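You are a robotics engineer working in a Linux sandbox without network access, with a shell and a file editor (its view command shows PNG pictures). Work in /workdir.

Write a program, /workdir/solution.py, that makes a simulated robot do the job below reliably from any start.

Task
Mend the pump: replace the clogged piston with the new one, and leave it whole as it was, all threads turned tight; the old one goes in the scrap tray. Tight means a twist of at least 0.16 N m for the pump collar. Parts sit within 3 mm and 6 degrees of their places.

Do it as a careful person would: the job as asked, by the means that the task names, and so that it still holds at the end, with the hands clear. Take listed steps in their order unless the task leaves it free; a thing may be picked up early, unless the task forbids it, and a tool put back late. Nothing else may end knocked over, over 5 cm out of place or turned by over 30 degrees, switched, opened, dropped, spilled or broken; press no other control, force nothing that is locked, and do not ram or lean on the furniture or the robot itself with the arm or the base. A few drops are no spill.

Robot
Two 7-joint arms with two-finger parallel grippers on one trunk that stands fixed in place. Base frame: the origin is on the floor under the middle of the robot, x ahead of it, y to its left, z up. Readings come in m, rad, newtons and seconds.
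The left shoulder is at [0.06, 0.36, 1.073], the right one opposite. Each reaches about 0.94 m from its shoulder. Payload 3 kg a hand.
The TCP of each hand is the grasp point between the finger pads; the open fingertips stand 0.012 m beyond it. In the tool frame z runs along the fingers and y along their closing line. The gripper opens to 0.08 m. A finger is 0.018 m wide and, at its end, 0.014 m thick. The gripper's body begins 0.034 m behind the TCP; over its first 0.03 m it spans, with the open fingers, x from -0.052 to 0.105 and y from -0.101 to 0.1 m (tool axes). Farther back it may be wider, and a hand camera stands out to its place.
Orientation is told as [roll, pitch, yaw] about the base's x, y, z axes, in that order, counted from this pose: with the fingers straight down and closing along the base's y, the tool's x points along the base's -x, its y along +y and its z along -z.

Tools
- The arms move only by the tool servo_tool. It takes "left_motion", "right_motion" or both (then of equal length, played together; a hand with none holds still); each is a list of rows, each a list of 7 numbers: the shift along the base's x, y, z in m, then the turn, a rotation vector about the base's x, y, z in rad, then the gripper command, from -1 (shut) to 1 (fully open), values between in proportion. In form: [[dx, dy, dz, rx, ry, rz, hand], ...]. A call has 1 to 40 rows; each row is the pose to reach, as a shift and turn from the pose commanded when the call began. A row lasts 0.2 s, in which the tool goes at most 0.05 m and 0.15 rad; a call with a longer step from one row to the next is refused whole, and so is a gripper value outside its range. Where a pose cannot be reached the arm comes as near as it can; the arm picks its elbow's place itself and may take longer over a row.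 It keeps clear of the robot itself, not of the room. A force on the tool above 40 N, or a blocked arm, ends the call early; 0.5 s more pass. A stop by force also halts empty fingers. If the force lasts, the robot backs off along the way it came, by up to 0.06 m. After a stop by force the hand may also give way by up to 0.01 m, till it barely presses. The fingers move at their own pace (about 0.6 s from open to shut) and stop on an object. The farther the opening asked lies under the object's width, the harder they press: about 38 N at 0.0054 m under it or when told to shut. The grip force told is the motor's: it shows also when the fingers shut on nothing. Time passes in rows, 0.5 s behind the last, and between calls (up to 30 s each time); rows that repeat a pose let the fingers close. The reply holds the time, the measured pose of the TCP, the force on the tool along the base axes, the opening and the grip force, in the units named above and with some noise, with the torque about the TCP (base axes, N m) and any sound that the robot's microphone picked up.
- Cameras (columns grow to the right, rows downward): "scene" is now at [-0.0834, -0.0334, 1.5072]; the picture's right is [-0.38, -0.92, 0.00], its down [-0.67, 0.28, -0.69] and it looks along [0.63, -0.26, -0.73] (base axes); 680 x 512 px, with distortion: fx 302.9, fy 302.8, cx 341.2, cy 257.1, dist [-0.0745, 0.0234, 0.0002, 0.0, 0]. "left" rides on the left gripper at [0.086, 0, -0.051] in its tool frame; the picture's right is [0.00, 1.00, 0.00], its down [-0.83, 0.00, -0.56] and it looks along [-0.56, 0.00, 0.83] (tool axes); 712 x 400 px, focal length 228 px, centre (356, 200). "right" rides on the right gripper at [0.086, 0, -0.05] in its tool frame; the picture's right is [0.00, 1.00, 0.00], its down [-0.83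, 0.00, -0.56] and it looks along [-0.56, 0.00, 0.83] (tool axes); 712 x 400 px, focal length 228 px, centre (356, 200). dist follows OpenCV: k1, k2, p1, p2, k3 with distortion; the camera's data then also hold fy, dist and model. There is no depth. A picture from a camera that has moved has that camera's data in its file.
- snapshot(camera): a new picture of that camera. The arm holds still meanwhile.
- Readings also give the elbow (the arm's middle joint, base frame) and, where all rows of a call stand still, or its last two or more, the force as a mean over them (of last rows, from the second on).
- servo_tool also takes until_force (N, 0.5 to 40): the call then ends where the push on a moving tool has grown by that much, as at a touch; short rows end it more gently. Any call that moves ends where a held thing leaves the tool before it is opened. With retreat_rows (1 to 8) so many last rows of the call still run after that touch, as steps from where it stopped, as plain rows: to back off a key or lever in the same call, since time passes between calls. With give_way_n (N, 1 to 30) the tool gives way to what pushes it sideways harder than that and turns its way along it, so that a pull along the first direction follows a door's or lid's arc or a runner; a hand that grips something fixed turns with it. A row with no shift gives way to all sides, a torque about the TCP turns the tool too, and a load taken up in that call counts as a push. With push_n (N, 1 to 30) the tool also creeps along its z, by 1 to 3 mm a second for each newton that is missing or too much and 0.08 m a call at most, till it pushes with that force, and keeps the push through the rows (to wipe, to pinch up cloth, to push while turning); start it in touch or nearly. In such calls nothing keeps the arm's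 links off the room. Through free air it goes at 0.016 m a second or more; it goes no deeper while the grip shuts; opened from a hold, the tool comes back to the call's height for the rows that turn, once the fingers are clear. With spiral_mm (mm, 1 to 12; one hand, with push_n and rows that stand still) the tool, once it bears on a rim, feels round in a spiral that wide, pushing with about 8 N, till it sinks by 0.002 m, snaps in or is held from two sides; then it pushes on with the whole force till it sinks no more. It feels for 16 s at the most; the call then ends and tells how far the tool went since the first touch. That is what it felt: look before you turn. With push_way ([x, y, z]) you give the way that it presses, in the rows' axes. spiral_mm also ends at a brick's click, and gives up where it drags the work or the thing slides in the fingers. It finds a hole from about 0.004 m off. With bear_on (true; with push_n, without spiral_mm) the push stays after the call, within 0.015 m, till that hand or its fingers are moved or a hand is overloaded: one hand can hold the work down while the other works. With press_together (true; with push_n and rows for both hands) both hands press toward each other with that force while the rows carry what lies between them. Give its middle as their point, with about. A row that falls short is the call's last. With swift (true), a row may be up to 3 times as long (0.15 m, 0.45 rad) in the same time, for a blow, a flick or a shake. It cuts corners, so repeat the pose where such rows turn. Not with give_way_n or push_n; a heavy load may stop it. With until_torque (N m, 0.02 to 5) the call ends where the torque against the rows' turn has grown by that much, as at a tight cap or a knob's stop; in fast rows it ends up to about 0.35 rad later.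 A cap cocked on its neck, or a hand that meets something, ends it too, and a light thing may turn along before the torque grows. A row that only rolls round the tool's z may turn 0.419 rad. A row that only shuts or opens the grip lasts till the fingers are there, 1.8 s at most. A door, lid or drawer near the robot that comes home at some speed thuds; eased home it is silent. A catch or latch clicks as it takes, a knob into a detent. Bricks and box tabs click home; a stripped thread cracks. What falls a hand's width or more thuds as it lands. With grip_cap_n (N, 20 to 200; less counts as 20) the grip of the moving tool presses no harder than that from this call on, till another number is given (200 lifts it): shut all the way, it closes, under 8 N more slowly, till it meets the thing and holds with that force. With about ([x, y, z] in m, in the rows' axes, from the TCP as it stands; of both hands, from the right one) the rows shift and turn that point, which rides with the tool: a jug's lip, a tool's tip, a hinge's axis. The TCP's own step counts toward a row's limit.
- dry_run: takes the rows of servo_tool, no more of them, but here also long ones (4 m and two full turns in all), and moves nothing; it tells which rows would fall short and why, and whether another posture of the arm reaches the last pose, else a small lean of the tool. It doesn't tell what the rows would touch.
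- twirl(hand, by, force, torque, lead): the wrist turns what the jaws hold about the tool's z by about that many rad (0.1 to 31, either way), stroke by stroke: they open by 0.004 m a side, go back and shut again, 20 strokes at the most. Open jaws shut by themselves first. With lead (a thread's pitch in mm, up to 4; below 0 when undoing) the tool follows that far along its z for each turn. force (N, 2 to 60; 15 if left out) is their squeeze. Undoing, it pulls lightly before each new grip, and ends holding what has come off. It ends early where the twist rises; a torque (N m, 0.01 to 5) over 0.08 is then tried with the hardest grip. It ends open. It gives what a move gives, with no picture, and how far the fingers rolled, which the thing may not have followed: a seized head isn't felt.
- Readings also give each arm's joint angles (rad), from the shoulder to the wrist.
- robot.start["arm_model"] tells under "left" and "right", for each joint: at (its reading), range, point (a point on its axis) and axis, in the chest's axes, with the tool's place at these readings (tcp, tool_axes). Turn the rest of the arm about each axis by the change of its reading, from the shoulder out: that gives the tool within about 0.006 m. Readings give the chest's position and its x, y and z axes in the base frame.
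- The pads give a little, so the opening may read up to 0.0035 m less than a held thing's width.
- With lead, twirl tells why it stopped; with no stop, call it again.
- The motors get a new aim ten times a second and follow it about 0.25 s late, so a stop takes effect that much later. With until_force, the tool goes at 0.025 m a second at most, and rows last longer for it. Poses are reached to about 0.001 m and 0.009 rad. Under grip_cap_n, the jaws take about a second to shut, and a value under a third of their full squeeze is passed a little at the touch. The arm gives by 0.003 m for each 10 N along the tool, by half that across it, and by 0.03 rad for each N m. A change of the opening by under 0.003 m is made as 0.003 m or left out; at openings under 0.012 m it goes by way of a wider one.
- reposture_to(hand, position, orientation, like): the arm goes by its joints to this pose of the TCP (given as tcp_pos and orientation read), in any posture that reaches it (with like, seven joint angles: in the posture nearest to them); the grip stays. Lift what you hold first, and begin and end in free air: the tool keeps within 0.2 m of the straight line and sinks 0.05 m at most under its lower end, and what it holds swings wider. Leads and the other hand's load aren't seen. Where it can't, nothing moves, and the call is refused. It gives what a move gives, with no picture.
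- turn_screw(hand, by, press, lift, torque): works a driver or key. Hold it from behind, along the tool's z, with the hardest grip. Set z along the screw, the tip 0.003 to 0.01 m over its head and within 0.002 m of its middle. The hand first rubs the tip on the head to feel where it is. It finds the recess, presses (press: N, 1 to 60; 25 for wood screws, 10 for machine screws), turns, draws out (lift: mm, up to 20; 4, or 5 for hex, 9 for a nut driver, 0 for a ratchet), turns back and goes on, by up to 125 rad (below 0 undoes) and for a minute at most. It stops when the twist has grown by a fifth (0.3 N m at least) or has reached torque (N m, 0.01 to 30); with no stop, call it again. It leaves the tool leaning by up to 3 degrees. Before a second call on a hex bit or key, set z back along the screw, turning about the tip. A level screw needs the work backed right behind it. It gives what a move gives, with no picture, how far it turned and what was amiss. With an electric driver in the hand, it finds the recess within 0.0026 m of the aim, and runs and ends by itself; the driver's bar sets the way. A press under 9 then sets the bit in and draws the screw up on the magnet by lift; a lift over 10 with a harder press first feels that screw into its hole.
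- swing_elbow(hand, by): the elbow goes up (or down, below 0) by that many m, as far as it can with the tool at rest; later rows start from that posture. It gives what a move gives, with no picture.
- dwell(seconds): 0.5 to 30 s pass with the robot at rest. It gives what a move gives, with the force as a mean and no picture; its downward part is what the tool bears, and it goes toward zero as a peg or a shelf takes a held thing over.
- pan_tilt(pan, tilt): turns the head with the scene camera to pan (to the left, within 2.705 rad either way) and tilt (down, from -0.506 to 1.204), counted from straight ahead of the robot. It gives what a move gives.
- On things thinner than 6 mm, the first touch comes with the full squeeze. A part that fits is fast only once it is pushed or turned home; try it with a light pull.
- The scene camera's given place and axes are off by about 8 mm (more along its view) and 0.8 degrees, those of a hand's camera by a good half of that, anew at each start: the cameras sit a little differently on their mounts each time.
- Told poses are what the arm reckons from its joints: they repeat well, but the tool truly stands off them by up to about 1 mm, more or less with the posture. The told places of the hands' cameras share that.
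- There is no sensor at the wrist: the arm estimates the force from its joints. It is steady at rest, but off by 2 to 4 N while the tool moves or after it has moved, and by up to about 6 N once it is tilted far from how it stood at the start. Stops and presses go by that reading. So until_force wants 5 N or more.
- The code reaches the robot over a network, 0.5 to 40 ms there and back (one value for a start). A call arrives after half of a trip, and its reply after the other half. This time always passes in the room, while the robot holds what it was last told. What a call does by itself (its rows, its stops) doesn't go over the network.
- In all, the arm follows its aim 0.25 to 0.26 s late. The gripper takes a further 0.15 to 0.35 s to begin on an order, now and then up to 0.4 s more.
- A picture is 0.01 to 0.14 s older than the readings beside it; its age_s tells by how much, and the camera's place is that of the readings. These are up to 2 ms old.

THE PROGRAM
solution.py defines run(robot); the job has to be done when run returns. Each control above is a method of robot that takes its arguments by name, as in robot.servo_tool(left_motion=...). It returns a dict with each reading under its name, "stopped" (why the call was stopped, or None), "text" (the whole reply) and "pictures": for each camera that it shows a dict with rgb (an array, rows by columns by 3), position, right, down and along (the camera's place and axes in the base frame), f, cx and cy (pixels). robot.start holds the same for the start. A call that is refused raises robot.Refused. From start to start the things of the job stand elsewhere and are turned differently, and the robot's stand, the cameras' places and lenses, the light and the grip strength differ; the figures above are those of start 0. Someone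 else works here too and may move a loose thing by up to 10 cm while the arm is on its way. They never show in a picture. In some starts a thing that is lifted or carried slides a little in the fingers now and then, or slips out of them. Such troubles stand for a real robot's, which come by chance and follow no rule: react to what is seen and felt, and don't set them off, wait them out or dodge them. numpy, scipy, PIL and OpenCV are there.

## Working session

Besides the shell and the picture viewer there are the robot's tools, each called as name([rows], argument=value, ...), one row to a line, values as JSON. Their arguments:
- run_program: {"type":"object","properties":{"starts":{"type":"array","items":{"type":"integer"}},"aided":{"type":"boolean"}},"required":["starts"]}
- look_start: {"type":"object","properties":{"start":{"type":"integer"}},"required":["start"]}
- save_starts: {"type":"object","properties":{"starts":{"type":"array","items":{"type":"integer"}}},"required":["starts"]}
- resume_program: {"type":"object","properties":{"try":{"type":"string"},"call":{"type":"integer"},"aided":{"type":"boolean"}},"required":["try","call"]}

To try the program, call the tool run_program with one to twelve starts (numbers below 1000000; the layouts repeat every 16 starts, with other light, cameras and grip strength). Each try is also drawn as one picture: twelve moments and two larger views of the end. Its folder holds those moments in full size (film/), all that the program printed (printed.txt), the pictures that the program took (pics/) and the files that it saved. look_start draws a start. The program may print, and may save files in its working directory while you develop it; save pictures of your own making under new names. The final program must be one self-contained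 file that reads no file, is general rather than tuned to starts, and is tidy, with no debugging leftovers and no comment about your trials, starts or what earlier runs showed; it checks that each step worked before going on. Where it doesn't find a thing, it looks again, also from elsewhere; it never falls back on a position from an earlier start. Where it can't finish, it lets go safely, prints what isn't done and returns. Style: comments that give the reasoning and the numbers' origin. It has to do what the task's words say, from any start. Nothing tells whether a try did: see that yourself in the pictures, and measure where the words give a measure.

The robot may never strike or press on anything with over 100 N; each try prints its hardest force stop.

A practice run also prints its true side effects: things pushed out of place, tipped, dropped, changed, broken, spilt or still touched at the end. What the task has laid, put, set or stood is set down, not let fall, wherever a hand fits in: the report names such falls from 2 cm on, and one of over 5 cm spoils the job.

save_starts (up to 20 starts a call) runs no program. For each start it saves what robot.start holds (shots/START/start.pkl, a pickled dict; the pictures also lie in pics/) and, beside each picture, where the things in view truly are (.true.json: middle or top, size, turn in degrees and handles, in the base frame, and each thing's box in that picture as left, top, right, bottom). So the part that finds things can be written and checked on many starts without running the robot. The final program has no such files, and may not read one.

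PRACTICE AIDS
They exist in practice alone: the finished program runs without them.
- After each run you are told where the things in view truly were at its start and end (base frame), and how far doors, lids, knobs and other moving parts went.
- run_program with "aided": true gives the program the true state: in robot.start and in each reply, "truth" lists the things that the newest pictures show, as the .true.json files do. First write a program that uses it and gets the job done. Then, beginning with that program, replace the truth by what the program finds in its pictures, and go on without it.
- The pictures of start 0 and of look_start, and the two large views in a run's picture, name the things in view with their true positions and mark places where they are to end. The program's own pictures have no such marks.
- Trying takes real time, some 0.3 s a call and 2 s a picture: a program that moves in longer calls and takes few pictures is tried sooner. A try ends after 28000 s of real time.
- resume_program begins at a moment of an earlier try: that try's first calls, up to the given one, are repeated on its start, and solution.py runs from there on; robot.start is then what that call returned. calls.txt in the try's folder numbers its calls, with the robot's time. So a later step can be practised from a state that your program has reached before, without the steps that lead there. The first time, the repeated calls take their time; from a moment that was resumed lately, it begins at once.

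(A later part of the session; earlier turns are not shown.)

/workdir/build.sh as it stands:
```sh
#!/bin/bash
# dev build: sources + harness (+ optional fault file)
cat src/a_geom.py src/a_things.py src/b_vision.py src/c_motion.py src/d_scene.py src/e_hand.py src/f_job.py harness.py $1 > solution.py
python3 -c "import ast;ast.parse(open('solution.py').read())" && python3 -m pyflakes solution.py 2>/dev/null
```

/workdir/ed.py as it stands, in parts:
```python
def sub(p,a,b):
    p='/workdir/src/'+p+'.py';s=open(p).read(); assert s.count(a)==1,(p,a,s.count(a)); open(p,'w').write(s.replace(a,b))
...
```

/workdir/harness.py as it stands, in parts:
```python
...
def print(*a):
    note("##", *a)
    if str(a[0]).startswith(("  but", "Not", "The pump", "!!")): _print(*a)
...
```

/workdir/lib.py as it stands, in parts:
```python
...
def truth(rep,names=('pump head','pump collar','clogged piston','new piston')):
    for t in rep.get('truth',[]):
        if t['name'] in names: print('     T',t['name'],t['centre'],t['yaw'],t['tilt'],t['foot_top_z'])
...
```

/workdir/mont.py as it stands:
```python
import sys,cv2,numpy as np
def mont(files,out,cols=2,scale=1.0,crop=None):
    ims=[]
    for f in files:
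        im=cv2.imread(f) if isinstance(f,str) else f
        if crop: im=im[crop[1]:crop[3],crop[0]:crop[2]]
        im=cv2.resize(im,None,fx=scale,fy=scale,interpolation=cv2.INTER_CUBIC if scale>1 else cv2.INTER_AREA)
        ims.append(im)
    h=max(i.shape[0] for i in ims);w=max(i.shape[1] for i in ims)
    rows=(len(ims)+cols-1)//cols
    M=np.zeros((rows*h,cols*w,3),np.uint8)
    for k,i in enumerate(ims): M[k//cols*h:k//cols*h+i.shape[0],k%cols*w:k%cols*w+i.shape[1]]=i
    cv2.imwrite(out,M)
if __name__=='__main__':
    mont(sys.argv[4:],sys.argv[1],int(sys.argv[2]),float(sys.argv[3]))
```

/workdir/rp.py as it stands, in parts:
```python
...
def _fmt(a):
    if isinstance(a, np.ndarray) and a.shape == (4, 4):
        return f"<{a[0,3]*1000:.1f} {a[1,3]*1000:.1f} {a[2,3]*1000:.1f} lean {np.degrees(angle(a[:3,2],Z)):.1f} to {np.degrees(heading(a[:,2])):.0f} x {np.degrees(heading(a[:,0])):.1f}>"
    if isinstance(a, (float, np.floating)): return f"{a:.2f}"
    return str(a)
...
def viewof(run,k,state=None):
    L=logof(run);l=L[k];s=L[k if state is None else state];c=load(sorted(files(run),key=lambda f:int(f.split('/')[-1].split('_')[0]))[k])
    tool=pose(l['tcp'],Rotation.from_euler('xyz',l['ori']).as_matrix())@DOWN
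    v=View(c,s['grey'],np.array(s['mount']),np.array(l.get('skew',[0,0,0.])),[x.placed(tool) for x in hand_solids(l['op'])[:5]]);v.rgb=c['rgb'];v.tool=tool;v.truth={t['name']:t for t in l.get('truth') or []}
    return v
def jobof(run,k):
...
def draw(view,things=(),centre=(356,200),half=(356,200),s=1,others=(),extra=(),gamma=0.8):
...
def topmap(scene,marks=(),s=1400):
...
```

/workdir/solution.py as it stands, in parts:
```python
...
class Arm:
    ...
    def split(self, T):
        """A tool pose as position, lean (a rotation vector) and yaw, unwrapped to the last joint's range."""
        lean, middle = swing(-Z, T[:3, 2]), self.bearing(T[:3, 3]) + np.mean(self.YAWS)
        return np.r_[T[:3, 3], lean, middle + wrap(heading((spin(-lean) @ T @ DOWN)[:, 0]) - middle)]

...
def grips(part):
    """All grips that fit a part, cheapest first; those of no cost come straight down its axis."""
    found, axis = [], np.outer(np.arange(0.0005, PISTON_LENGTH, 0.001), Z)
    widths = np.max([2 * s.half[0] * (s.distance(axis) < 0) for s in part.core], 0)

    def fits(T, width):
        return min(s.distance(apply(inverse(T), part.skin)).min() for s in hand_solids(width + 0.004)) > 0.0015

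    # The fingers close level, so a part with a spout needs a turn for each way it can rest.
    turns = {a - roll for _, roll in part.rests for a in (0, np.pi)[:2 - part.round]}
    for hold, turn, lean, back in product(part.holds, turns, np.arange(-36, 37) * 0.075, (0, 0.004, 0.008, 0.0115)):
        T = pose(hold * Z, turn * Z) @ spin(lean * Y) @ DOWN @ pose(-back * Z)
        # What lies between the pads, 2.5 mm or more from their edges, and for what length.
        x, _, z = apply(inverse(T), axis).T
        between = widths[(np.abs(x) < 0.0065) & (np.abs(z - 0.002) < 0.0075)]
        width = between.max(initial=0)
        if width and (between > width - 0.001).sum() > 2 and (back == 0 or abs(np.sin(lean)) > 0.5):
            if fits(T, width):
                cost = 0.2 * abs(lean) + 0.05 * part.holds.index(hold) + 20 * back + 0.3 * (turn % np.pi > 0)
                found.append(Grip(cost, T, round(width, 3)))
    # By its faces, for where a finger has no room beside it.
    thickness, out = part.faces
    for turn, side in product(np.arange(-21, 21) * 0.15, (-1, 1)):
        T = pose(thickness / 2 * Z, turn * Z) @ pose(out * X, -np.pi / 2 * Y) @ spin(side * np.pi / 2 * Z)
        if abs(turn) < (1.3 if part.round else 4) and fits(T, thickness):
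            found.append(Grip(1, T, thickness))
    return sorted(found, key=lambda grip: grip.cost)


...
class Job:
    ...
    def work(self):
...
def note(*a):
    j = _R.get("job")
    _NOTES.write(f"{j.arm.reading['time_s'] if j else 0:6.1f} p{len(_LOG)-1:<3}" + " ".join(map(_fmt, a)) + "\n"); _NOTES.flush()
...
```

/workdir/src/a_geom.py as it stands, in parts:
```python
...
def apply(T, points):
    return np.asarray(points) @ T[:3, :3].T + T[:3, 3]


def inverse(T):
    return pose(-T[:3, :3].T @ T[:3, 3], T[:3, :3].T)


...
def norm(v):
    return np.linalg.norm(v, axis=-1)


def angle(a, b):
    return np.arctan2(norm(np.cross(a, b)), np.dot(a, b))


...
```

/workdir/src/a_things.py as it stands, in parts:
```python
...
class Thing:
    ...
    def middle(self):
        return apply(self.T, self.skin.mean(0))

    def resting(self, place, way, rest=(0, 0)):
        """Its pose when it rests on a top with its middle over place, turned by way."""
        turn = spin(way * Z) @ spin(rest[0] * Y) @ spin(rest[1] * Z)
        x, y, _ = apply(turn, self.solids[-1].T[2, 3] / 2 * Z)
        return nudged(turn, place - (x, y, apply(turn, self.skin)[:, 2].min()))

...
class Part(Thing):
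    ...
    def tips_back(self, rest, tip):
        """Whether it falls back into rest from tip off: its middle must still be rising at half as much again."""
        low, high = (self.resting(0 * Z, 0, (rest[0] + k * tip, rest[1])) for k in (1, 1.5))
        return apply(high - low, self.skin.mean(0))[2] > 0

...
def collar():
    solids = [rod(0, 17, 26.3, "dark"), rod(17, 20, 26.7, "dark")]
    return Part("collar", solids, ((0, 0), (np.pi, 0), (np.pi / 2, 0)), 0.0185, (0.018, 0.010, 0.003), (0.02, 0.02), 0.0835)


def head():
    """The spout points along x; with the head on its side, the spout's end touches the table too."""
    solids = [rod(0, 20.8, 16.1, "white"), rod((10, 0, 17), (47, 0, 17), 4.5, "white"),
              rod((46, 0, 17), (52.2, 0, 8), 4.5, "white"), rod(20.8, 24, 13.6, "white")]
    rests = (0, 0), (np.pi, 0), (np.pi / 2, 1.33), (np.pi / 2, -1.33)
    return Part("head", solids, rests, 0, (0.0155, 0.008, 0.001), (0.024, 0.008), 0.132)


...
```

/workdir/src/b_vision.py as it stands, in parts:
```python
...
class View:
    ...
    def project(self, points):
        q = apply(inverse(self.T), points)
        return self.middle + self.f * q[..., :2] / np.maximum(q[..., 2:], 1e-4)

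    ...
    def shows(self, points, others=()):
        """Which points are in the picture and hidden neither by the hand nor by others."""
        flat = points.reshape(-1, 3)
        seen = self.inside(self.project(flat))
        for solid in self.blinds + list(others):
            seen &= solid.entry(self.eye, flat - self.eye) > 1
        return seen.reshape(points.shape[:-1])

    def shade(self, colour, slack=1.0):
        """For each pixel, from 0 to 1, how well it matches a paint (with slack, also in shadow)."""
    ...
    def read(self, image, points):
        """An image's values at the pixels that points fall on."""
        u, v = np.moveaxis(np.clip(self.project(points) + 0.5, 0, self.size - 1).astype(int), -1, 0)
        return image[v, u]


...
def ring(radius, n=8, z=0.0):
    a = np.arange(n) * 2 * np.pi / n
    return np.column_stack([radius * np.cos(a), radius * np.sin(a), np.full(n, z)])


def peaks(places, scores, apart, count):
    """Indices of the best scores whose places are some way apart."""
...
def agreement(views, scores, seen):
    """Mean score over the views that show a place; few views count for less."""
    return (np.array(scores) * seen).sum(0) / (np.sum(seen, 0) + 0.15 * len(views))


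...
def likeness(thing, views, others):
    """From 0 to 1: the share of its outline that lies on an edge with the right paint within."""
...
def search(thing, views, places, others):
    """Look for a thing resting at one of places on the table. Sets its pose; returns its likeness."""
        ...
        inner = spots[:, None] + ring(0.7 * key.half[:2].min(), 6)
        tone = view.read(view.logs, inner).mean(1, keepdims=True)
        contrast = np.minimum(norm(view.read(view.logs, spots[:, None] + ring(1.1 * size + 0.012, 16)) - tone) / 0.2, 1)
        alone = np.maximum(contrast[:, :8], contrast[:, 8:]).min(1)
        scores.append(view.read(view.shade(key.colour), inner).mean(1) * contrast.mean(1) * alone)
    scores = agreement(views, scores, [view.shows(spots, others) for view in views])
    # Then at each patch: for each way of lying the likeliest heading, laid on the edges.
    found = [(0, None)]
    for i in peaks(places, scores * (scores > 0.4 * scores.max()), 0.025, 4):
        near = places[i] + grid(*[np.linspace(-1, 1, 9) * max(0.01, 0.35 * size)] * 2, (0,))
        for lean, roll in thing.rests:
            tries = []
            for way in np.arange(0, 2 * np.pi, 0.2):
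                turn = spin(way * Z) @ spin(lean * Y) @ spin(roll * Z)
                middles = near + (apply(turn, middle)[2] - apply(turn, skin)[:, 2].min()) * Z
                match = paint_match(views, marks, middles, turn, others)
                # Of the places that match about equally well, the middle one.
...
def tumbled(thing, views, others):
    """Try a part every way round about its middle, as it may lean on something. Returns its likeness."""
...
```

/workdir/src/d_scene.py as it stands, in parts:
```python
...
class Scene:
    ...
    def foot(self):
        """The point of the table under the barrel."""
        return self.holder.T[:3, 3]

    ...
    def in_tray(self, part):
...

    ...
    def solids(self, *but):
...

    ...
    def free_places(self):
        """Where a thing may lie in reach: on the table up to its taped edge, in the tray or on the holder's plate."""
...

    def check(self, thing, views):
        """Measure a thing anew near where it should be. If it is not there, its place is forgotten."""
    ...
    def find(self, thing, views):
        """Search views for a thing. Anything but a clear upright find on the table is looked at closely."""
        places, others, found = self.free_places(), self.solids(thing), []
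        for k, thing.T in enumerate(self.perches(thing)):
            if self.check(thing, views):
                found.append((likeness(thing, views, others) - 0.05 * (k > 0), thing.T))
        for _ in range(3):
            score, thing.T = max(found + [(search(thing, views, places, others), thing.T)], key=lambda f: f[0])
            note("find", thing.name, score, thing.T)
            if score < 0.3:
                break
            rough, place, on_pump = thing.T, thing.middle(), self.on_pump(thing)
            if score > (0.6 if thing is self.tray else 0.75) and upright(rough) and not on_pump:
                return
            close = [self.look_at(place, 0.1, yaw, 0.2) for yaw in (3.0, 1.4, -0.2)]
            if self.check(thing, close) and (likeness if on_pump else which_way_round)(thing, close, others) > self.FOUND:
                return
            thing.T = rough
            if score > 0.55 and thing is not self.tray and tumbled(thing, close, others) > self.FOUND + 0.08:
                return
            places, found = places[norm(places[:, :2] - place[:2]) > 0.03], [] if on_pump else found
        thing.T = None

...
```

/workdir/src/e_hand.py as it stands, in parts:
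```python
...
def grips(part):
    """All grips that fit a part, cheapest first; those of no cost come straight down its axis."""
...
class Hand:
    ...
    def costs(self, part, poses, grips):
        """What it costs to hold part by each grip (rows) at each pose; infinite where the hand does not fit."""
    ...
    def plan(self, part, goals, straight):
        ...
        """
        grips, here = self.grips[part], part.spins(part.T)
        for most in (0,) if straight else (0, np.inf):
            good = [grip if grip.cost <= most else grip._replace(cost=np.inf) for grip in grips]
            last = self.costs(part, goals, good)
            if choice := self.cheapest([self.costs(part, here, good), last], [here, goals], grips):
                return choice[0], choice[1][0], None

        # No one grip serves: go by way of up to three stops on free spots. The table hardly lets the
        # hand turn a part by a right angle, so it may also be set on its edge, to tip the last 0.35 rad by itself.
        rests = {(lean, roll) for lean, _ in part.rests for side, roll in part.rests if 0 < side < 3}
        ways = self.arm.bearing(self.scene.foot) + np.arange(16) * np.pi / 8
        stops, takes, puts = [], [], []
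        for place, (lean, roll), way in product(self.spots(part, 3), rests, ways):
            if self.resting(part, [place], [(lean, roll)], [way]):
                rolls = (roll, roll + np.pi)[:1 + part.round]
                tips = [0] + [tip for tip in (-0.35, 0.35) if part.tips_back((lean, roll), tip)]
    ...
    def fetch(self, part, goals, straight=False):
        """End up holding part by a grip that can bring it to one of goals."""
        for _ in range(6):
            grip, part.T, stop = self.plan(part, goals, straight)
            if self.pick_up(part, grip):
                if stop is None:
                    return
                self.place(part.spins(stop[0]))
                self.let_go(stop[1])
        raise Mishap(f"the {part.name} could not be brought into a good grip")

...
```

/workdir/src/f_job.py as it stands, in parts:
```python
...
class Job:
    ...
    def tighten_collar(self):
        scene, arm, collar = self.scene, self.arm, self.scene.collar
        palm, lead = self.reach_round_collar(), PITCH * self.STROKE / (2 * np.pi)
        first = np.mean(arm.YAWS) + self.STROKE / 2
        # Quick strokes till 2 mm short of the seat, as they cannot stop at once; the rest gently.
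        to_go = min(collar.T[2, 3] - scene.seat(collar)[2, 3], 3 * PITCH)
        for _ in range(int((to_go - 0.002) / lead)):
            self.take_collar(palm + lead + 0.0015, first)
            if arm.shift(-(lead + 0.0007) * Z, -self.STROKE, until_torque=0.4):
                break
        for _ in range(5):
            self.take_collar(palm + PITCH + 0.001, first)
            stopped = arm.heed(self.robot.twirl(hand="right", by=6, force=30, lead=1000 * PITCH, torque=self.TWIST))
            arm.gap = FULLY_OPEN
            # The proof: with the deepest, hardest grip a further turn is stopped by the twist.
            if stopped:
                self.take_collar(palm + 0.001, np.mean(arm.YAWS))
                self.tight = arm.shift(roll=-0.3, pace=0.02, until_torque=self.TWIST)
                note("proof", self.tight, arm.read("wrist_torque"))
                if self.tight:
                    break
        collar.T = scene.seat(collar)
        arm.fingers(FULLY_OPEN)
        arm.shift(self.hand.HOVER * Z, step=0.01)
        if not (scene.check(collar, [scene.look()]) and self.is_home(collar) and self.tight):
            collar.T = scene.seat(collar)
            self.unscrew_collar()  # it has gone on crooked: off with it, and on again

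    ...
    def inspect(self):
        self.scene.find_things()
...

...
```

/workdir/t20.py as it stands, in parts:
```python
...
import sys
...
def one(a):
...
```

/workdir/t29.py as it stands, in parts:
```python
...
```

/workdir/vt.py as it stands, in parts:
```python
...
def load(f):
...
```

```bash
cd /workdir; cat > t30.py <<'EOF'
exec(open('rp.py').read())
run,ks='025_start53',(11,12,13,14)
j=jobof(run,ks[-1]);s=j.scene;h=s.head;h.T=None;views=[viewof(run,k,ks[-1]) for k in ks]
tr=[v.truth[n] for v in views for n in v.truth if 'head' in n][0];print(tr)
c=np.array(tr['centre'])
ims=[draw(v,[s.tray],c,50,4) for v in views]
cv2.imwrite('v/a.png',np.hstack(ims))
thing=h;places=s.free_places();others=s.solids(h)
key=thing.solids[0];size=key.half[:2].max()
spots=places+0.013*Z;scores=[];parts=[]
for view in views:
    inner = spots[:, None] + ring(0.7 * key.half[:2].min(), 6)
    tone = view.read(view.logs, inner).mean(1, keepdims=True)
    contrast = np.minimum(norm(view.read(view.logs, spots[:, None] + ring(1.1 * size + 0.012, 16)) - tone) / 0.2, 1)
    alone = np.maximum(contrast[:, :8], contrast[:, 8:]).min(1)
    sh=view.read(view.shade(key.colour), inner).mean(1)
    scores.append(sh * contrast.mean(1) * alone);parts.append((sh,contrast.mean(1),alone))
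sc=agreement(views, scores, [view.shows(spots, others) for view in views])
for i in peaks(places,sc,0.025,10): print(places[i]*1000,round(sc[i],2),round(norm(places[i,:2]-c[:2]),3),np.array(parts)[:,:,i].ravel())
EOF
python3 t30.py
```

```text
{'name': 'pump head', 'centre': [0.441, -0.081, 0.756], 'size': [0.032, 0.072, 0.024], 'yaw': 57.0, 'tilt': 90, 'foot_top_z': [0.732, 0.779]}
[240.78 -81.1  739.91] 0.67 0.2 [0.52 0.15 0.02 0.01 0.   0.   0.89 1.   1.   0.84 1.   1.  ]
[240.72 -56.1  739.91] 0.65 0.202 [0.44 0.31 0.3  0.01 0.   0.   0.85 1.   1.   0.84 1.   1.  ]
[ 240.87 -121.1   739.91] 0.64 0.204 [0.52 0.01 0.   0.01 0.   0.   0.83 1.   1.   0.84 1.   1.  ]
[240.64 -21.1  739.91] 0.64 0.209 [0.43 0.44 0.35 0.01 0.   0.   0.87 0.98 1.   0.86 0.96 1.  ]
[ 240.98 -171.1   739.91] 0.64 0.219 [0.52 0.   0.   0.01 0.   0.   0.83 1.   1.   0.83 1.   1.  ]
[ 240.92 -146.1   739.91] 0.61 0.21 [0.52 0.   0.   0.01 0.   0.   0.83 1.   1.   0.76 1.   1.  ]
[ 241.04 -196.1   739.91] 0.6 0.231 [0.52 0.   0.   0.01 0.   0.   0.77 1.   1.   0.79 1.   1.  ]
[ 646.1  -225.19  739.91] 0.59 0.251 [0.62 1.   1.   0.98 0.6  0.05 0.83 0.99 1.   0.69 0.99 1.  ]
[ 576.1  -225.34  739.91] 0.58 0.198 [0.67 1.   1.   0.01 0.26 0.08 0.81 0.88 1.   0.83 0.83 1.  ]
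[365.15 199.18 739.91] 0.57 0.29 [0.1  0.93 1.   0.69 1.   1.   0.69 1.   1.   0.69 0.99 1.  ]
```

View /workdir/v/a.png

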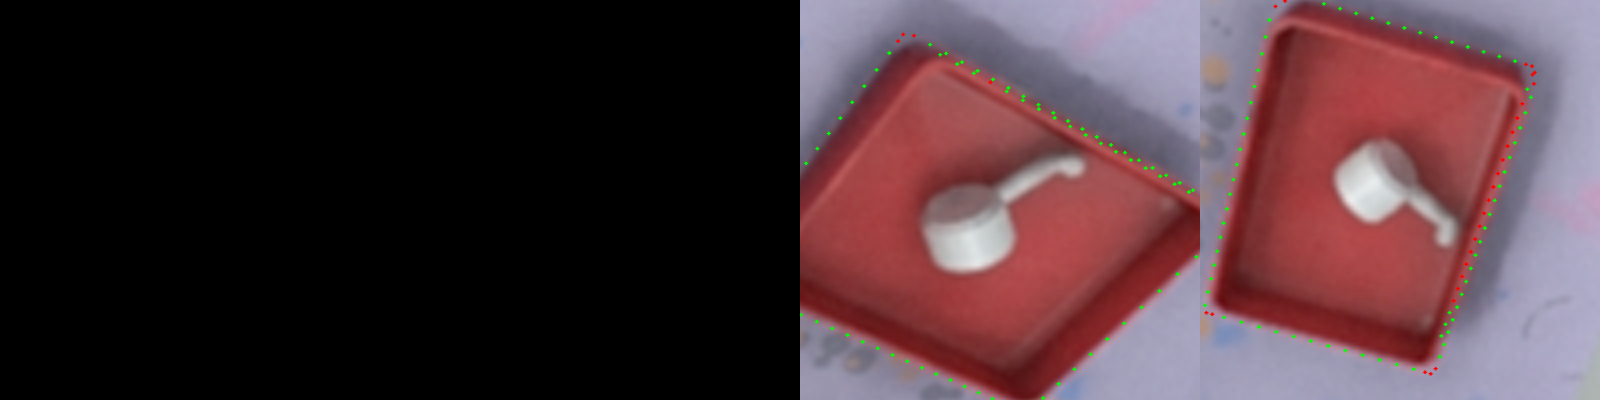

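```bash
cd /workdir; cat >> t30.py <<'EOF'
ims=[]
for v in views:
    im=draw(v,[s.tray])
    for n,i in enumerate(peaks(places,sc,0.025,10)):
        u=v.project(spots[i]); 
        if v.shows(spots[i:i+1],others)[0]: cv2.circle(im,(int(u[0]),int(u[1])),8,(0,255,255),1)
    ims.append(im)
cv2.imwrite('v/a.png',np.vstack([np.hstack(ims[:2]),np.hstack(ims[2:])]))
i=norm(places[:,:2]-c[:2])<0.025;print(sc[i].max(), np.array(parts)[:,:,np.where(i)[0][sc[i].argmax()]])
EOF
python3 t30.py | tail -5
```

```text
[365.15 199.18 739.91] 0.57 0.29 [0.1  0.93 1.   0.69 1.   1.   0.69 1.   1.   0.69 0.99 1.  ]
0.5013766655555139 [[0.02 0.63 0.37]
 [0.   0.95 0.66]
 [0.75 1.   1.  ]
 [0.55 1.   1.  ]]
```

View /workdir/v/a.png

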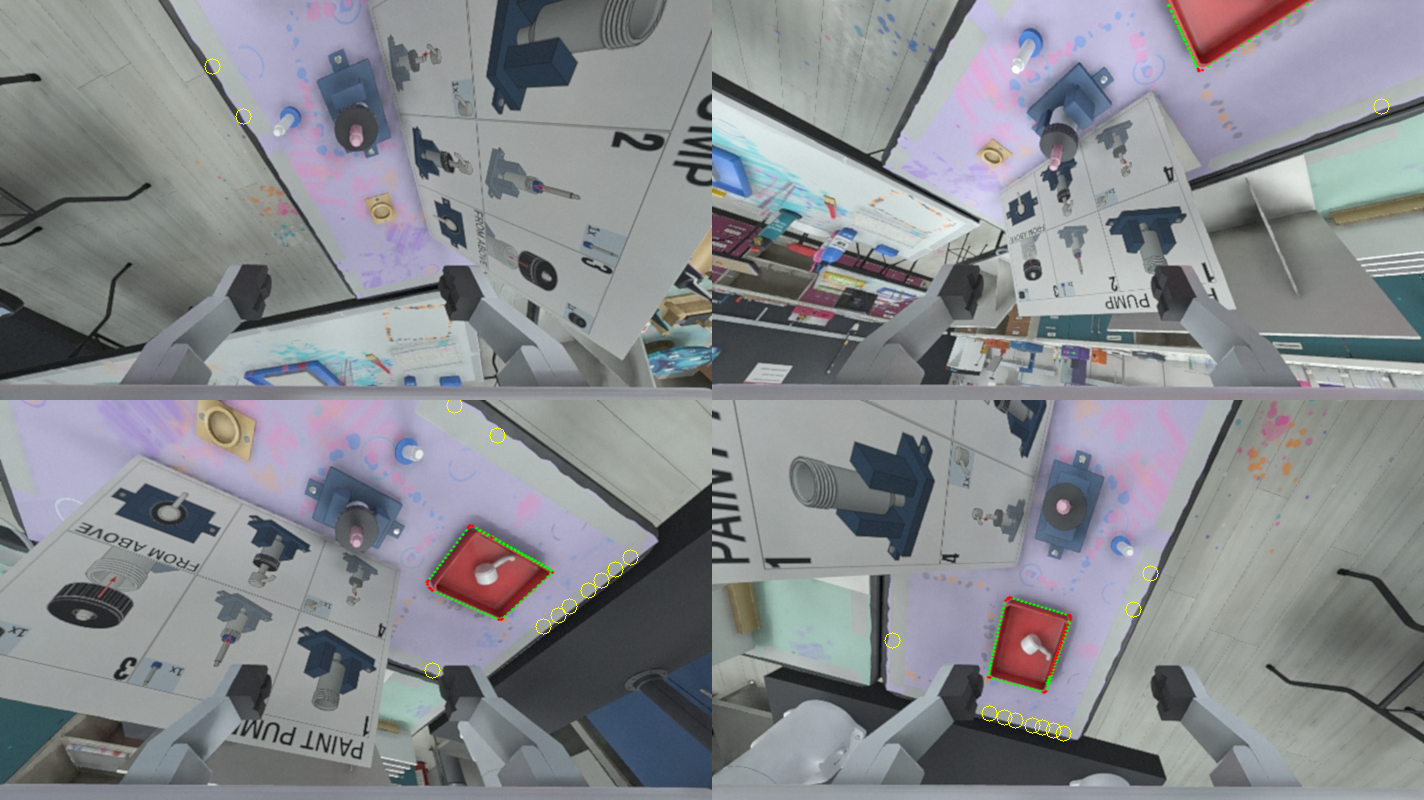

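```bash
cd /workdir; python3 - <<'EOF'
from ed import *
sub('src/b_vision.py',"tone = view.read(view.logs, inner).mean(1, keepdims=True)","tone = np.median(view.read(view.logs, inner), 1, keepdims=True)") if False else None
import inspect,ed;print(inspect.getsource(ed))
EOF
```

```text
def sub(p,a,b):
    p='/workdir/src/'+p+'.py';s=open(p).read(); assert s.count(a)==1,(p,a,s.count(a)); open(p,'w').write(s.replace(a,b))
def cut(p,a,b,new):
    "replace from the start of a up to the start of b (None: end)"
    p='/workdir/src/'+p+'.py';s=open(p).read(); i=s.index(a); j=len(s) if b is None else s.index(b,i); open(p,'w').write(s[:i]+new+s[j:])
```

```bash
cd /workdir; python3 - <<'EOF'
from ed import *
sub('b_vision',"tone = view.read(view.logs, inner).mean(1, keepdims=True)","tone = np.median(view.read(view.logs, inner), 1, keepdims=True)")
EOF
sed -i 's/tone = view.read(view.logs, inner).mean(1, keepdims=True)/tone = np.median(view.read(view.logs, inner), 1, keepdims=True)/' t30.py; python3 t30.py; python3 t29.py
```

```text
{'name': 'pump head', 'centre': [0.441, -0.081, 0.756], 'size': [0.032, 0.072, 0.024], 'yaw': 57.0, 'tilt': 90, 'foot_top_z': [0.732, 0.779]}
[240.62 -11.1  739.91] 0.54 0.212 [0.49 0.37 0.25 0.01 0.   0.   0.83 0.85 0.93 0.84 0.91 1.  ]
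[630.6   -0.22 747.5 ] 0.53 0.206 [0.52 0.93 1.   0.96 0.96 1.   0.58 0.87 0.98 0.6  0.91 1.  ]
[ 726.08 -215.01  739.91] 0.52 0.315 [1.   0.85 0.95 0.99 0.78 0.73 0.01 0.45 0.42 0.85 0.79 0.76]
[440.73 -60.65 744.05] 0.5 0.02 [0.02 0.63 0.37 0.   0.93 0.61 0.75 1.   1.   0.55 1.   1.  ]
[550.17 189.6  739.91] 0.5 0.292 [0.   0.73 0.13 0.95 0.84 1.   0.99 0.45 0.1  0.32 0.94 1.  ]
[ 986.08 -214.42  739.91] 0.49 0.561 [1.   0.82 0.87 0.98 0.72 0.78 0.   0.3  0.11 0.27 0.44 0.15]
[235.35 108.89 739.91] 0.49 0.28 [0.33 0.74 0.63 0.01 0.   0.   0.78 1.   1.   0.98 0.79 1.  ]
[745.6    0.04 742.08] 0.48 0.315 [0.63 0.99 1.   0.62 0.97 0.96 0.64 0.92 1.   0.65 0.94 0.87]
[235.77 -76.11 739.91] 0.48 0.205 [0.52 0.1  0.   0.01 0.   0.   0.64 1.   1.   0.6  1.   1.  ]
[ 241.03 -191.1   739.91] 0.47 0.228 [0.52 0.   0.   0.01 0.   0.   0.78 0.78 1.   0.83 0.73 1.  ]
0.5013766655555139 [[0.02 0.63 0.37]
 [0.   0.93 0.61]
 [0.75 1.   1.  ]
 [0.55 1.   1.  ]]
head [((0, -1.33), [-0.35, 0.35]), ((1.5707963267948966, -1.33), [-0.35]), ((0, 1.33), [-0.35, 0.35]), ((1.5707963267948966, 1.33), [-0.35]), ((3.141592653589793, -1.33), [-0.35, 0.35]), ((3.141592653589793, 1.33), [-0.35, 0.35])]
collar [((1.5707963267948966, 0), [-0.35]), ((3.141592653589793, 0), [-0.35, 0.35]), ((0, 0), [-0.35, 0.35])]
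p [((1.68, 0), [-0.35, 0.35]), ((0, 0), [])]
025_start53 head 0.51 <730.3 -225.0 751.0 lean 94.2 to 94 x 2.6> [ 738.53 -210.17  747.72] ([0.441, -0.081, 0.756], 90) 5 s
025_start53 head 0.63 <442.3 -58.9 758.6 lean 89.0 to -33 x -123.1> [449.4  -74.49 756.56] ([0.441, -0.081, 0.756], 90) 6 s
025_start50 head 0.82 <663.7 -445.4 740.5 lean 0.0 to -119 x 44.5> [ 670.41 -438.78  754.98] ([0.677, -0.431, 0.752], 0) 7 s
024_start50 head 0.87 <798.3 -487.4 763.3 lean 180.0 to 44 x -110.8> [ 794.91 -496.23  748.86] ([0.792, -0.505, 0.752], 180) 7 s
025_start52 collar 0.92 <673.6 -162.1 759.4 lean 180.0 to -117 x 126.0> [ 673.63 -162.15  746.77] ([0.673, -0.162, 0.75], 180) 3 s
023_start38 new 0.95 <900.5 -239.5 755.8 lean 98.7 to -41 x 139.3> [ 924.87 -260.87  750.85] ([0.931, -0.267, 0.751], 98) 1 s
025_start56 old 0.71 <502.1 -68.7 759.9 lean 81.3 to -178 x -179.0> [469.74 -69.69 764.91] ([0.461, -0.069, 0.768], 77) 1 s
```

```bash
cd /workdir; python3 - <<'EOF'
from ed import *
sub('b_vision',"0.4 * scores.max()), 0.025, 4)","0.4 * scores.max()), 0.03, 10)")
EOF
python3 t29.py
```

```text
head [((0, -1.33), [-0.35, 0.35]), ((1.5707963267948966, -1.33), [-0.35]), ((0, 1.33), [-0.35, 0.35]), ((1.5707963267948966, 1.33), [-0.35]), ((3.141592653589793, -1.33), [-0.35, 0.35]), ((3.141592653589793, 1.33), [-0.35, 0.35])]
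collar [((1.5707963267948966, 0), [-0.35]), ((3.141592653589793, 0), [-0.35, 0.35]), ((0, 0), [-0.35, 0.35])]
p [((1.68, 0), [-0.35, 0.35]), ((0, 0), [])]
025_start53 head 0.56 <232.0 119.7 758.5 lean 88.5 to 12 x 102.0> [244.23 131.82 756.73] ([0.441, -0.081, 0.756], 90) 12 s
025_start53 head 0.63 <442.3 -58.9 758.6 lean 89.0 to -33 x -123.1> [449.4  -74.49 756.56] ([0.441, -0.081, 0.756], 90) 13 s
025_start50 head 0.82 <663.7 -445.4 740.5 lean 0.0 to -119 x 44.5> [ 670.41 -438.78  754.98] ([0.677, -0.431, 0.752], 0) 15 s
024_start50 head 0.87 <798.3 -487.4 763.3 lean 180.0 to 44 x -110.8> [ 794.91 -496.23  748.86] ([0.792, -0.505, 0.752], 180) 14 s
025_start52 collar 0.92 <673.6 -162.1 759.4 lean 180.0 to -117 x 126.0> [ 673.63 -162.15  746.77] ([0.673, -0.162, 0.75], 180) 8 s
023_start38 new 0.95 <900.5 -239.5 755.8 lean 98.7 to -41 x 139.3> [ 924.87 -260.87  750.85] ([0.931, -0.267, 0.751], 98) 1 s
025_start56 old 0.71 <502.1 -68.7 759.9 lean 81.3 to -178 x -179.0> [469.74 -69.69 764.91] ([0.461, -0.069, 0.768], 77) 1 s
```

```bash
cd /workdir; cat > t31.py <<'EOF'
exec(open('rp.py').read())
run,ks='025_start53',(24,25,26,27)
j=jobof(run,ks[-1]);s=j.scene;h=s.head;h.T=None;views=[viewof(run,k,ks[-1]) for k in ks]
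P=s.free_places();P=P[norm(P[:,:2]-(.441,-.081))<.06]
print(search(h,views,P,s.solids(h)),_fmt(h.T))
v2=[viewof(run,k,14) for k in (13,14)]
print([round(likeness(h,[v],s.solids(h)),2) for v in views+v2])
ims=[draw(v,[h],h.middle(),25,10,s.solids(h)) for v in views+v2 if v.shows(h.middle()[None])[0]]
for v in views+v2:
    if v.shows(h.middle()[None])[0]:
        u,w=v.project(h.middle()).astype(int);ims.append(cv2.cvtColor(cv2.resize((255*v.shade('white',1.3)[w-25:w+25,u-25:u+25]).astype(np.uint8),(500,500)),cv2.COLOR_GRAY2BGR))
n=len(ims)//2
cv2.imwrite('v/a.png',cv2.resize(np.vstack([np.hstack(ims[:n]),np.hstack(ims[n:])]),None,fx=.7,fy=.7))
EOF
python3 t31.py
```

```text
0.6325199810385084 <442.3 -58.9 758.6 lean 89.0 to -33 x -123.1>
[np.float64(0.72), np.float64(0.55), np.float64(0.57), np.float64(0.7), np.float64(0.31), np.float64(0.36)]
```

View /workdir/v/a.png

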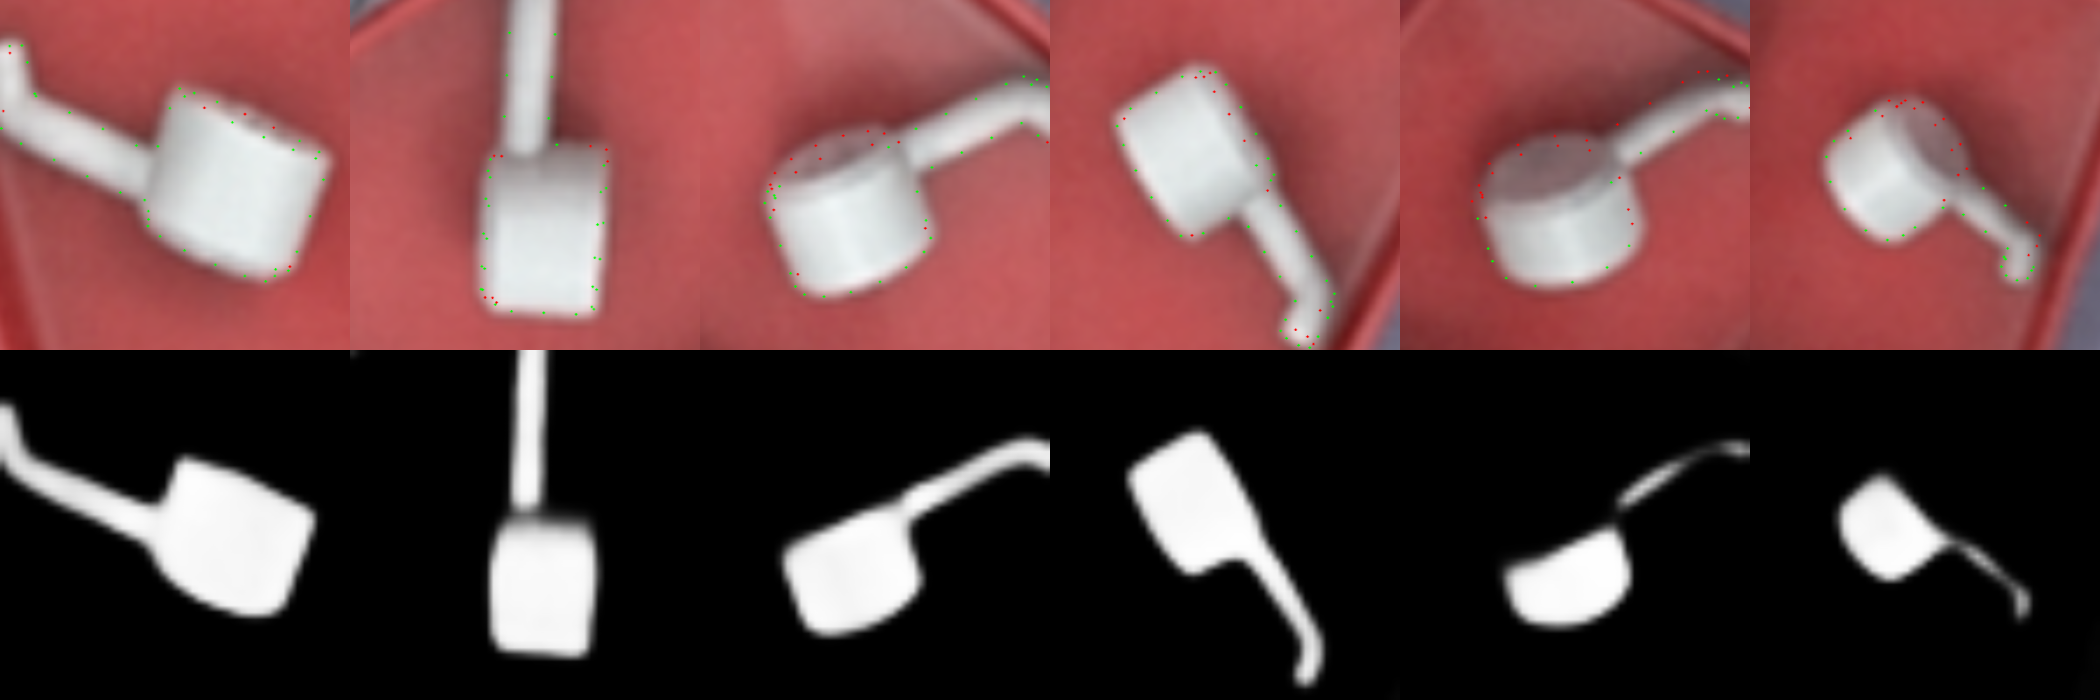

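```bash
cd /workdir; python3 - <<'EOF'
from ed import *
sub('d_scene',"""            if self.check(thing, close) and (likeness if on_pump else which_way_round)(thing, close, others) > self.FOUND:
                return
            thing.T = rough
            if score > 0.55 and thing is not self.tray and tumbled(thing, close, others) > self.FOUND + 0.08:
                return
""","""            # The tray tints what lies in it, but holds nothing that could be mistaken for it.
            enough = self.FOUND - 0.1 * (thing is not self.tray and self.tray.T is not None and self.in_tray(thing))
            if self.check(thing, close) and (likeness if on_pump else which_way_round)(thing, close, others) > enough:
                return
            thing.T = rough
            if score > 0.55 and thing is not self.tray and tumbled(thing, close, others) > enough + 0.08:
                return
""")
EOF
ls runs | tail -20; timeout 560 python3 t20.py "[(r,p,i,w) for r in ('025_start48','025_start55') for p,i in (('head',1),('head',2),('head',3),('collar',1),('collar',2),('new',1)) for w in (0.5,3.0)]"
```

```text
023_start34
023_start35
023_start36
023_start38
023_start40
023_start41
023_start42
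023_start44
024_start48
024_start49
024_start50
024_start51
024_start52
024_start54
025_start48
025_start50
025_start52
025_start53
025_start55
025_start56
('025_start48', 'head', 1, 0.5) NONE 21 s
('025_start48', 'head', 1, 3.0) NONE 21 s
('025_start48', 'head', 2, 0.5) [8.9] 22 s
('025_start48', 'head', 2, 3.0) [9.4] 22 s
('025_start48', 'head', 3, 0.5) [9.6] 21 s
('025_start48', 'head', 3, 3.0) [10.0] 21 s
('025_start48', 'collar', 1, 0.5) [8.8] 33 s
('025_start48', 'collar', 1, 3.0) [8.8] 32 s
('025_start48', 'collar', 2, 0.5) [4.1] 33 s
('025_start48', 'collar', 2, 3.0) [4.0] 34 s
('025_start48', 'new', 1, 0.5) [5.2] 27 s
('025_start48', 'new', 1, 3.0) direct 2 s
('025_start55', 'head', 1, 0.5) NONE 27 s
('025_start55', 'head', 1, 3.0) NONE 26 s
('025_start55', 'head', 2, 0.5) NONE 27 s
('025_start55', 'head', 2, 3.0) NONE 28 s
('025_start55', 'head', 3, 0.5) NONE 28 s
('025_start55', 'head', 3, 3.0) NONE 28 s
('025_start55', 'collar', 1, 0.5) [9.3] 32 s
('025_start55', 'collar', 1, 3.0) [9.3] 31 s
('025_start55', 'collar', 2, 0.5) [5.4] 32 s
('025_start55', 'collar', 2, 3.0) [4.9] 31 s
('025_start55', 'new', 1, 0.5) direct 1 s
('025_start55', 'new', 1, 3.0) [4.9] 28 s
```

```bash
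cd /workdir; cat > t32.py <<'EOF'
exec(open('rp.py').read())
import re
for run in ('025_start55','025_start48'):
  N=open(f'runs/{run}/notes.txt').read()
  k=int(re.search(r'p(\d+) *## put the new piston in',N)[1])
  j=jobof(run,k);s=j.scene;h=j.hand;part=s.head;G=h.grips[part]
  print(run,len(G),_fmt(part.T),apply(inverse(s.holder.T),part.T[:3,3]), [norm((p-j.arm.shoulder)[:2]) for p in h.spots(part,3)])
  def desc(t):
    ok=np.where(np.isfinite(t.min(1)))[0]
    L=[np.degrees(angle(G[i].T[:3,2],-Z)) for i in ok if G[i].cost!=1]
    return len(ok),len(L),L and (round(min(L)),round(max(L)))
  for ri,way in((1,.5),(2,.5),(2,3.),(3,.5)):
    T=part.resting(np.r_[part.T[:2,3],s.foot[2]],way,part.rests[ri])
    print(' here',ri,way,desc(h.costs(part,[T],G)))
  p=h.spots(part,3)[0]
  for lean in (0,np.pi/2,np.pi):
    for roll in (1.33,-1.33):
      print(' stop',round(lean,2),roll,desc(h.costs(part,[part.resting(p,w,(lean,roll)) for w in np.arange(16)*np.pi/8],G)))
for t in np.arange(-.4,.41,.05): print(round(t,2),head().tips_back((np.pi/2,1.33),t),collar().tips_back((np.pi/2,0),t),end='; ')
EOF
python3 t32.py
```

```text
025_start55 1366 <594.6 -223.5 740.2 lean 0.1 to -146 x -133.0> [-0.11 -0.01  0.  ] [np.float64(0.6112332222743996), np.float64(0.4671216009224661), np.float64(0.4173021905107032)]
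 here 1 0.5 (0, 0, [])
 here 2 0.5 (0, 0, [])
 here 2 3.0 (0, 0, [])
 here 3 0.5 (0, 0, [])
 stop 0 1.33 (78, 78, (0, 52))
 stop 0 -1.33 (78, 78, (0, 52))
 stop 1.57 1.33 (129, 105, (39, 146))
 stop 1.57 -1.33 (129, 105, (39, 146))
 stop 3.14 1.33 (199, 199, (120, 155))
 stop 3.14 -1.33 (199, 199, (120, 155))
025_start48 1366 <673.3 -229.1 762.8 lean 110.5 to 165 x 69.5> [-0.08 -0.02  0.02] [np.float64(0.6813757079049363), np.float64(0.49237203394546886), np.float64(0.5709854953338445)]
 here 1 0.5 (0, 0, [])
 here 2 0.5 (9, 9, (86, 107))
 here 2 3.0 (7, 7, (60, 77))
 here 3 0.5 (9, 9, (86, 107))
 stop 0 1.33 (78, 78, (0, 52))
 stop 0 -1.33 (78, 78, (0, 52))
 stop 1.57 1.33 (126, 102, (47, 146))
 stop 1.57 -1.33 (126, 102, (47, 146))
 stop 3.14 1.33 (199, 199, (120, 155))
 stop 3.14 -1.33 (199, 199, (120, 155))
-0.4 True False; -0.35 True True; -0.3 True True; -0.25 True True; -0.2 True True; -0.15 True True; -0.1 True True; -0.05 True True; -0.0 False False; 0.05 True True; 0.1 True True; 0.15 True True; 0.2 True True; 0.25 True False; 0.3 True False; 0.35 False False; 0.4 False False; 
```

```bash
cd /workdir; python3 - <<'EOF'
from ed import *
sub('e_hand',"np.arange(-36, 37) * 0.075","np.arange(-42, 42) * 0.075")
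EOF
cat > src/head.txt <<'EOF'
"""Mend the paint pump: swap its clogged piston for the new one and put it together again.

In the leaflet's order: pull the head off, unscrew the collar, lift the clogged
piston into the scrap tray, put the new one in, screw the collar on till it is
tight, and snap the head on with its spout as it was.

The right arm does the work. Its camera finds the things by laying models of
them on the edges in its pictures; the last millimetres are found by touch.
Each step is checked, and the next one is chosen from what was last seen.
"""
EOF
cat > final.py <<'EOF'
import ast,re
s=open('src/head.txt').read()+''.join(open(f'src/{f}.py').read() for f in 'a_geom a_things b_vision c_motion d_scene e_hand f_job'.split())
L=s.split('\n');drop=set()
for n in ast.walk(ast.parse(s)):
    if isinstance(n,ast.Expr) and isinstance(n.value,ast.Call) and getattr(n.value.func,'id','')=='note': drop|=set(range(n.lineno-1,n.end_lineno))
s='\n'.join(l for i,l in enumerate(L) if i not in drop).rstrip('\n')+'\n'
ast.parse(s);assert 'note(' not in s and 'truth' not in s and 'open(' not in s
open('solution.py','w').write(s);open('final_solution.py','w').write(s)
print(len(s.split('\n')),'lines; longest',max(map(len,s.split('\n'))),'; over 120:',sum(len(l)>120 for l in s.split('\n')))
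EOF
python3 final.py; python3 -m pyflakes solution.py; python3 - <<'EOF'
import pickle,glob
d=pickle.load(open(sorted(glob.glob('/workdir/shots/*/start.pkl'))[0],'rb'));print(list(d.keys()))
EOF
timeout 500 python3 t20.py "[(r,p,i,w) for r in ('025_start48','025_start55') for p,i in (('head',1),) for w in (0.5,1.7,3.0)]"
```

```text
1583 lines; longest 124 ; over 120: 5
['stopped', 'text', 'time_s', 'left_tcp_pos', 'left_orientation', 'left_contact_force', 'left_wrist_torque', 'left_opening', 'left_gripper_force', 'left_joint angles', 'left_elbow', 'right_tcp_pos', 'right_orientation', 'right_contact_force', 'right_wrist_torque', 'right_opening', 'right_gripper_force', 'right_joint angles', 'right_elbow', 'chest position', 'chest axes', 'head pan, tilt', 'pictures', 'arm_model']
('025_start48', 'head', 1, 0.5) NONE 25 s
('025_start48', 'head', 1, 1.7) NONE 25 s
('025_start48', 'head', 1, 3.0) NONE 25 s
('025_start55', 'head', 1, 0.5) NONE 30 s
('025_start55', 'head', 1, 1.7) NONE 28 s
('025_start55', 'head', 1, 3.0) NONE 28 s
python3.13: No module named pyflakes
```

```bash
cd /workdir; sed -i 's/for ri,way in((1,.5),(2,.5),(2,3.),(3,.5)):/for ri,way in((1,.5),(1,1.7),(1,3),(0,.5),(0,3)):/; s/^for t in np.arange.*//' t32.py; python3 t32.py | grep -v stop; cat > t33.py <<'EOF'
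exec(open('rp.py').read())
import re
ims=[]
for run in ('025_start55','025_start48'):
  N=open(f'runs/{run}/notes.txt').read()
  k=int(re.search(r'p(\d+) *## put the new piston in',N)[1])
  j=jobof(run,k);s=j.scene;ims.append(topmap(s,j.hand.spots(s.head,5),900))
cv2.imwrite('v/a.png',np.hstack(ims))
EOF
python3 t33.py
```

```text
025_start55 1432 <594.6 -223.5 740.2 lean 0.1 to -146 x -133.0> [-0.11 -0.01  0.  ] [np.float64(0.6112332222743996), np.float64(0.4671216009224661), np.float64(0.4173021905107032)]
 here 1 0.5 (0, 0, [])
 here 1 1.7 (0, 0, [])
 here 1 3 (0, 0, [])
 here 0 0.5 (0, 0, [])
 here 0 3 (0, 0, [])
025_start48 1432 <673.3 -229.1 762.8 lean 110.5 to 165 x 69.5> [-0.08 -0.02  0.02] [np.float64(0.6813757079049363), np.float64(0.49237203394546886), np.float64(0.5709854953338445)]
 here 1 0.5 (5, 5, (159, 176))
 here 1 1.7 (0, 0, [])
 here 1 3 (4, 4, (163, 176))
 here 0 0.5 (0, 0, [])
 here 0 3 (0, 0, [])
```

View /workdir/v/a.png

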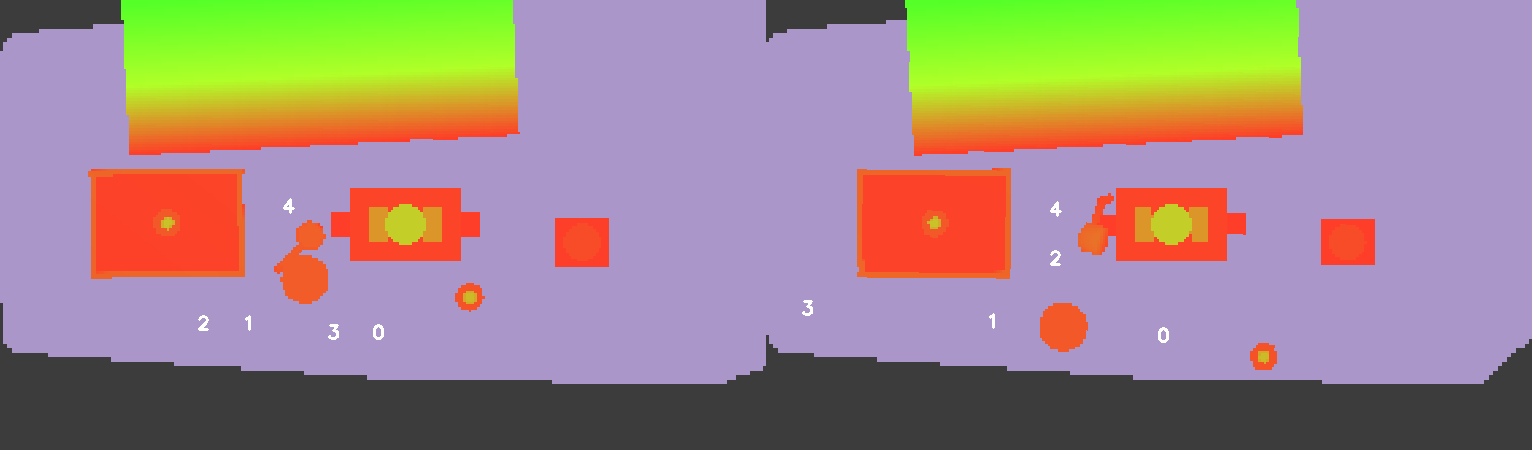

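```bash
cd /workdir; python3 - <<'EOF'
from ed import *
sub('e_hand',"""        for _ in range(3):
            onward""","""        for _ in range(5):
            onward""")
sub('e_hand',"go by way of up to three stops on free spots","go by way of up to five stops on free spots")
sub('e_hand',"""        for _ in range(6):
            grip, part.T, stop""","""        for _ in range(8):
            grip, part.T, stop""")
EOF
timeout 560 python3 t20.py "[(r,p,i,w) for r in ('023_start34','023_start40','023_start41','023_start42') for p,i in (('head',1),('head',2)) for w in (0.5,3.0)]+[('025_start48','head',1,.5)]"
```

```text
('023_start34', 'head', 1, 0.5) [10.4] 45 s
('023_start34', 'head', 1, 3.0) [10.3] 46 s
('023_start34', 'head', 2, 0.5) [5.8] 44 s
('023_start34', 'head', 2, 3.0) [7.9] 46 s
('023_start40', 'head', 1, 0.5) [10.3] 37 s
('023_start40', 'head', 1, 3.0) [12.6] 36 s
('023_start40', 'head', 2, 0.5) [5.4] 35 s
('023_start40', 'head', 2, 3.0) [7.9] 34 s
('023_start41', 'head', 1, 0.5) [10.3] 37 s
('023_start41', 'head', 1, 3.0) [12.6] 35 s
('023_start41', 'head', 2, 0.5) [5.4] 37 s
('023_start41', 'head', 2, 3.0) [7.9] 37 s
('023_start42', 'head', 1, 0.5) [12.6] 43 s
('023_start42', 'head', 1, 3.0) [10.3] 43 s
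('023_start42', 'head', 2, 0.5) [7.8] 40 s
('023_start42', 'head', 2, 3.0) [8.0] 41 s
('025_start48', 'head', 1, 0.5) [17.4] 22 s
```

```bash
cd /workdir; ./build.sh; rm -rf src_v4; cp -r src src_v4; grep -c "fault injection" solution.py
```

```text
0
```

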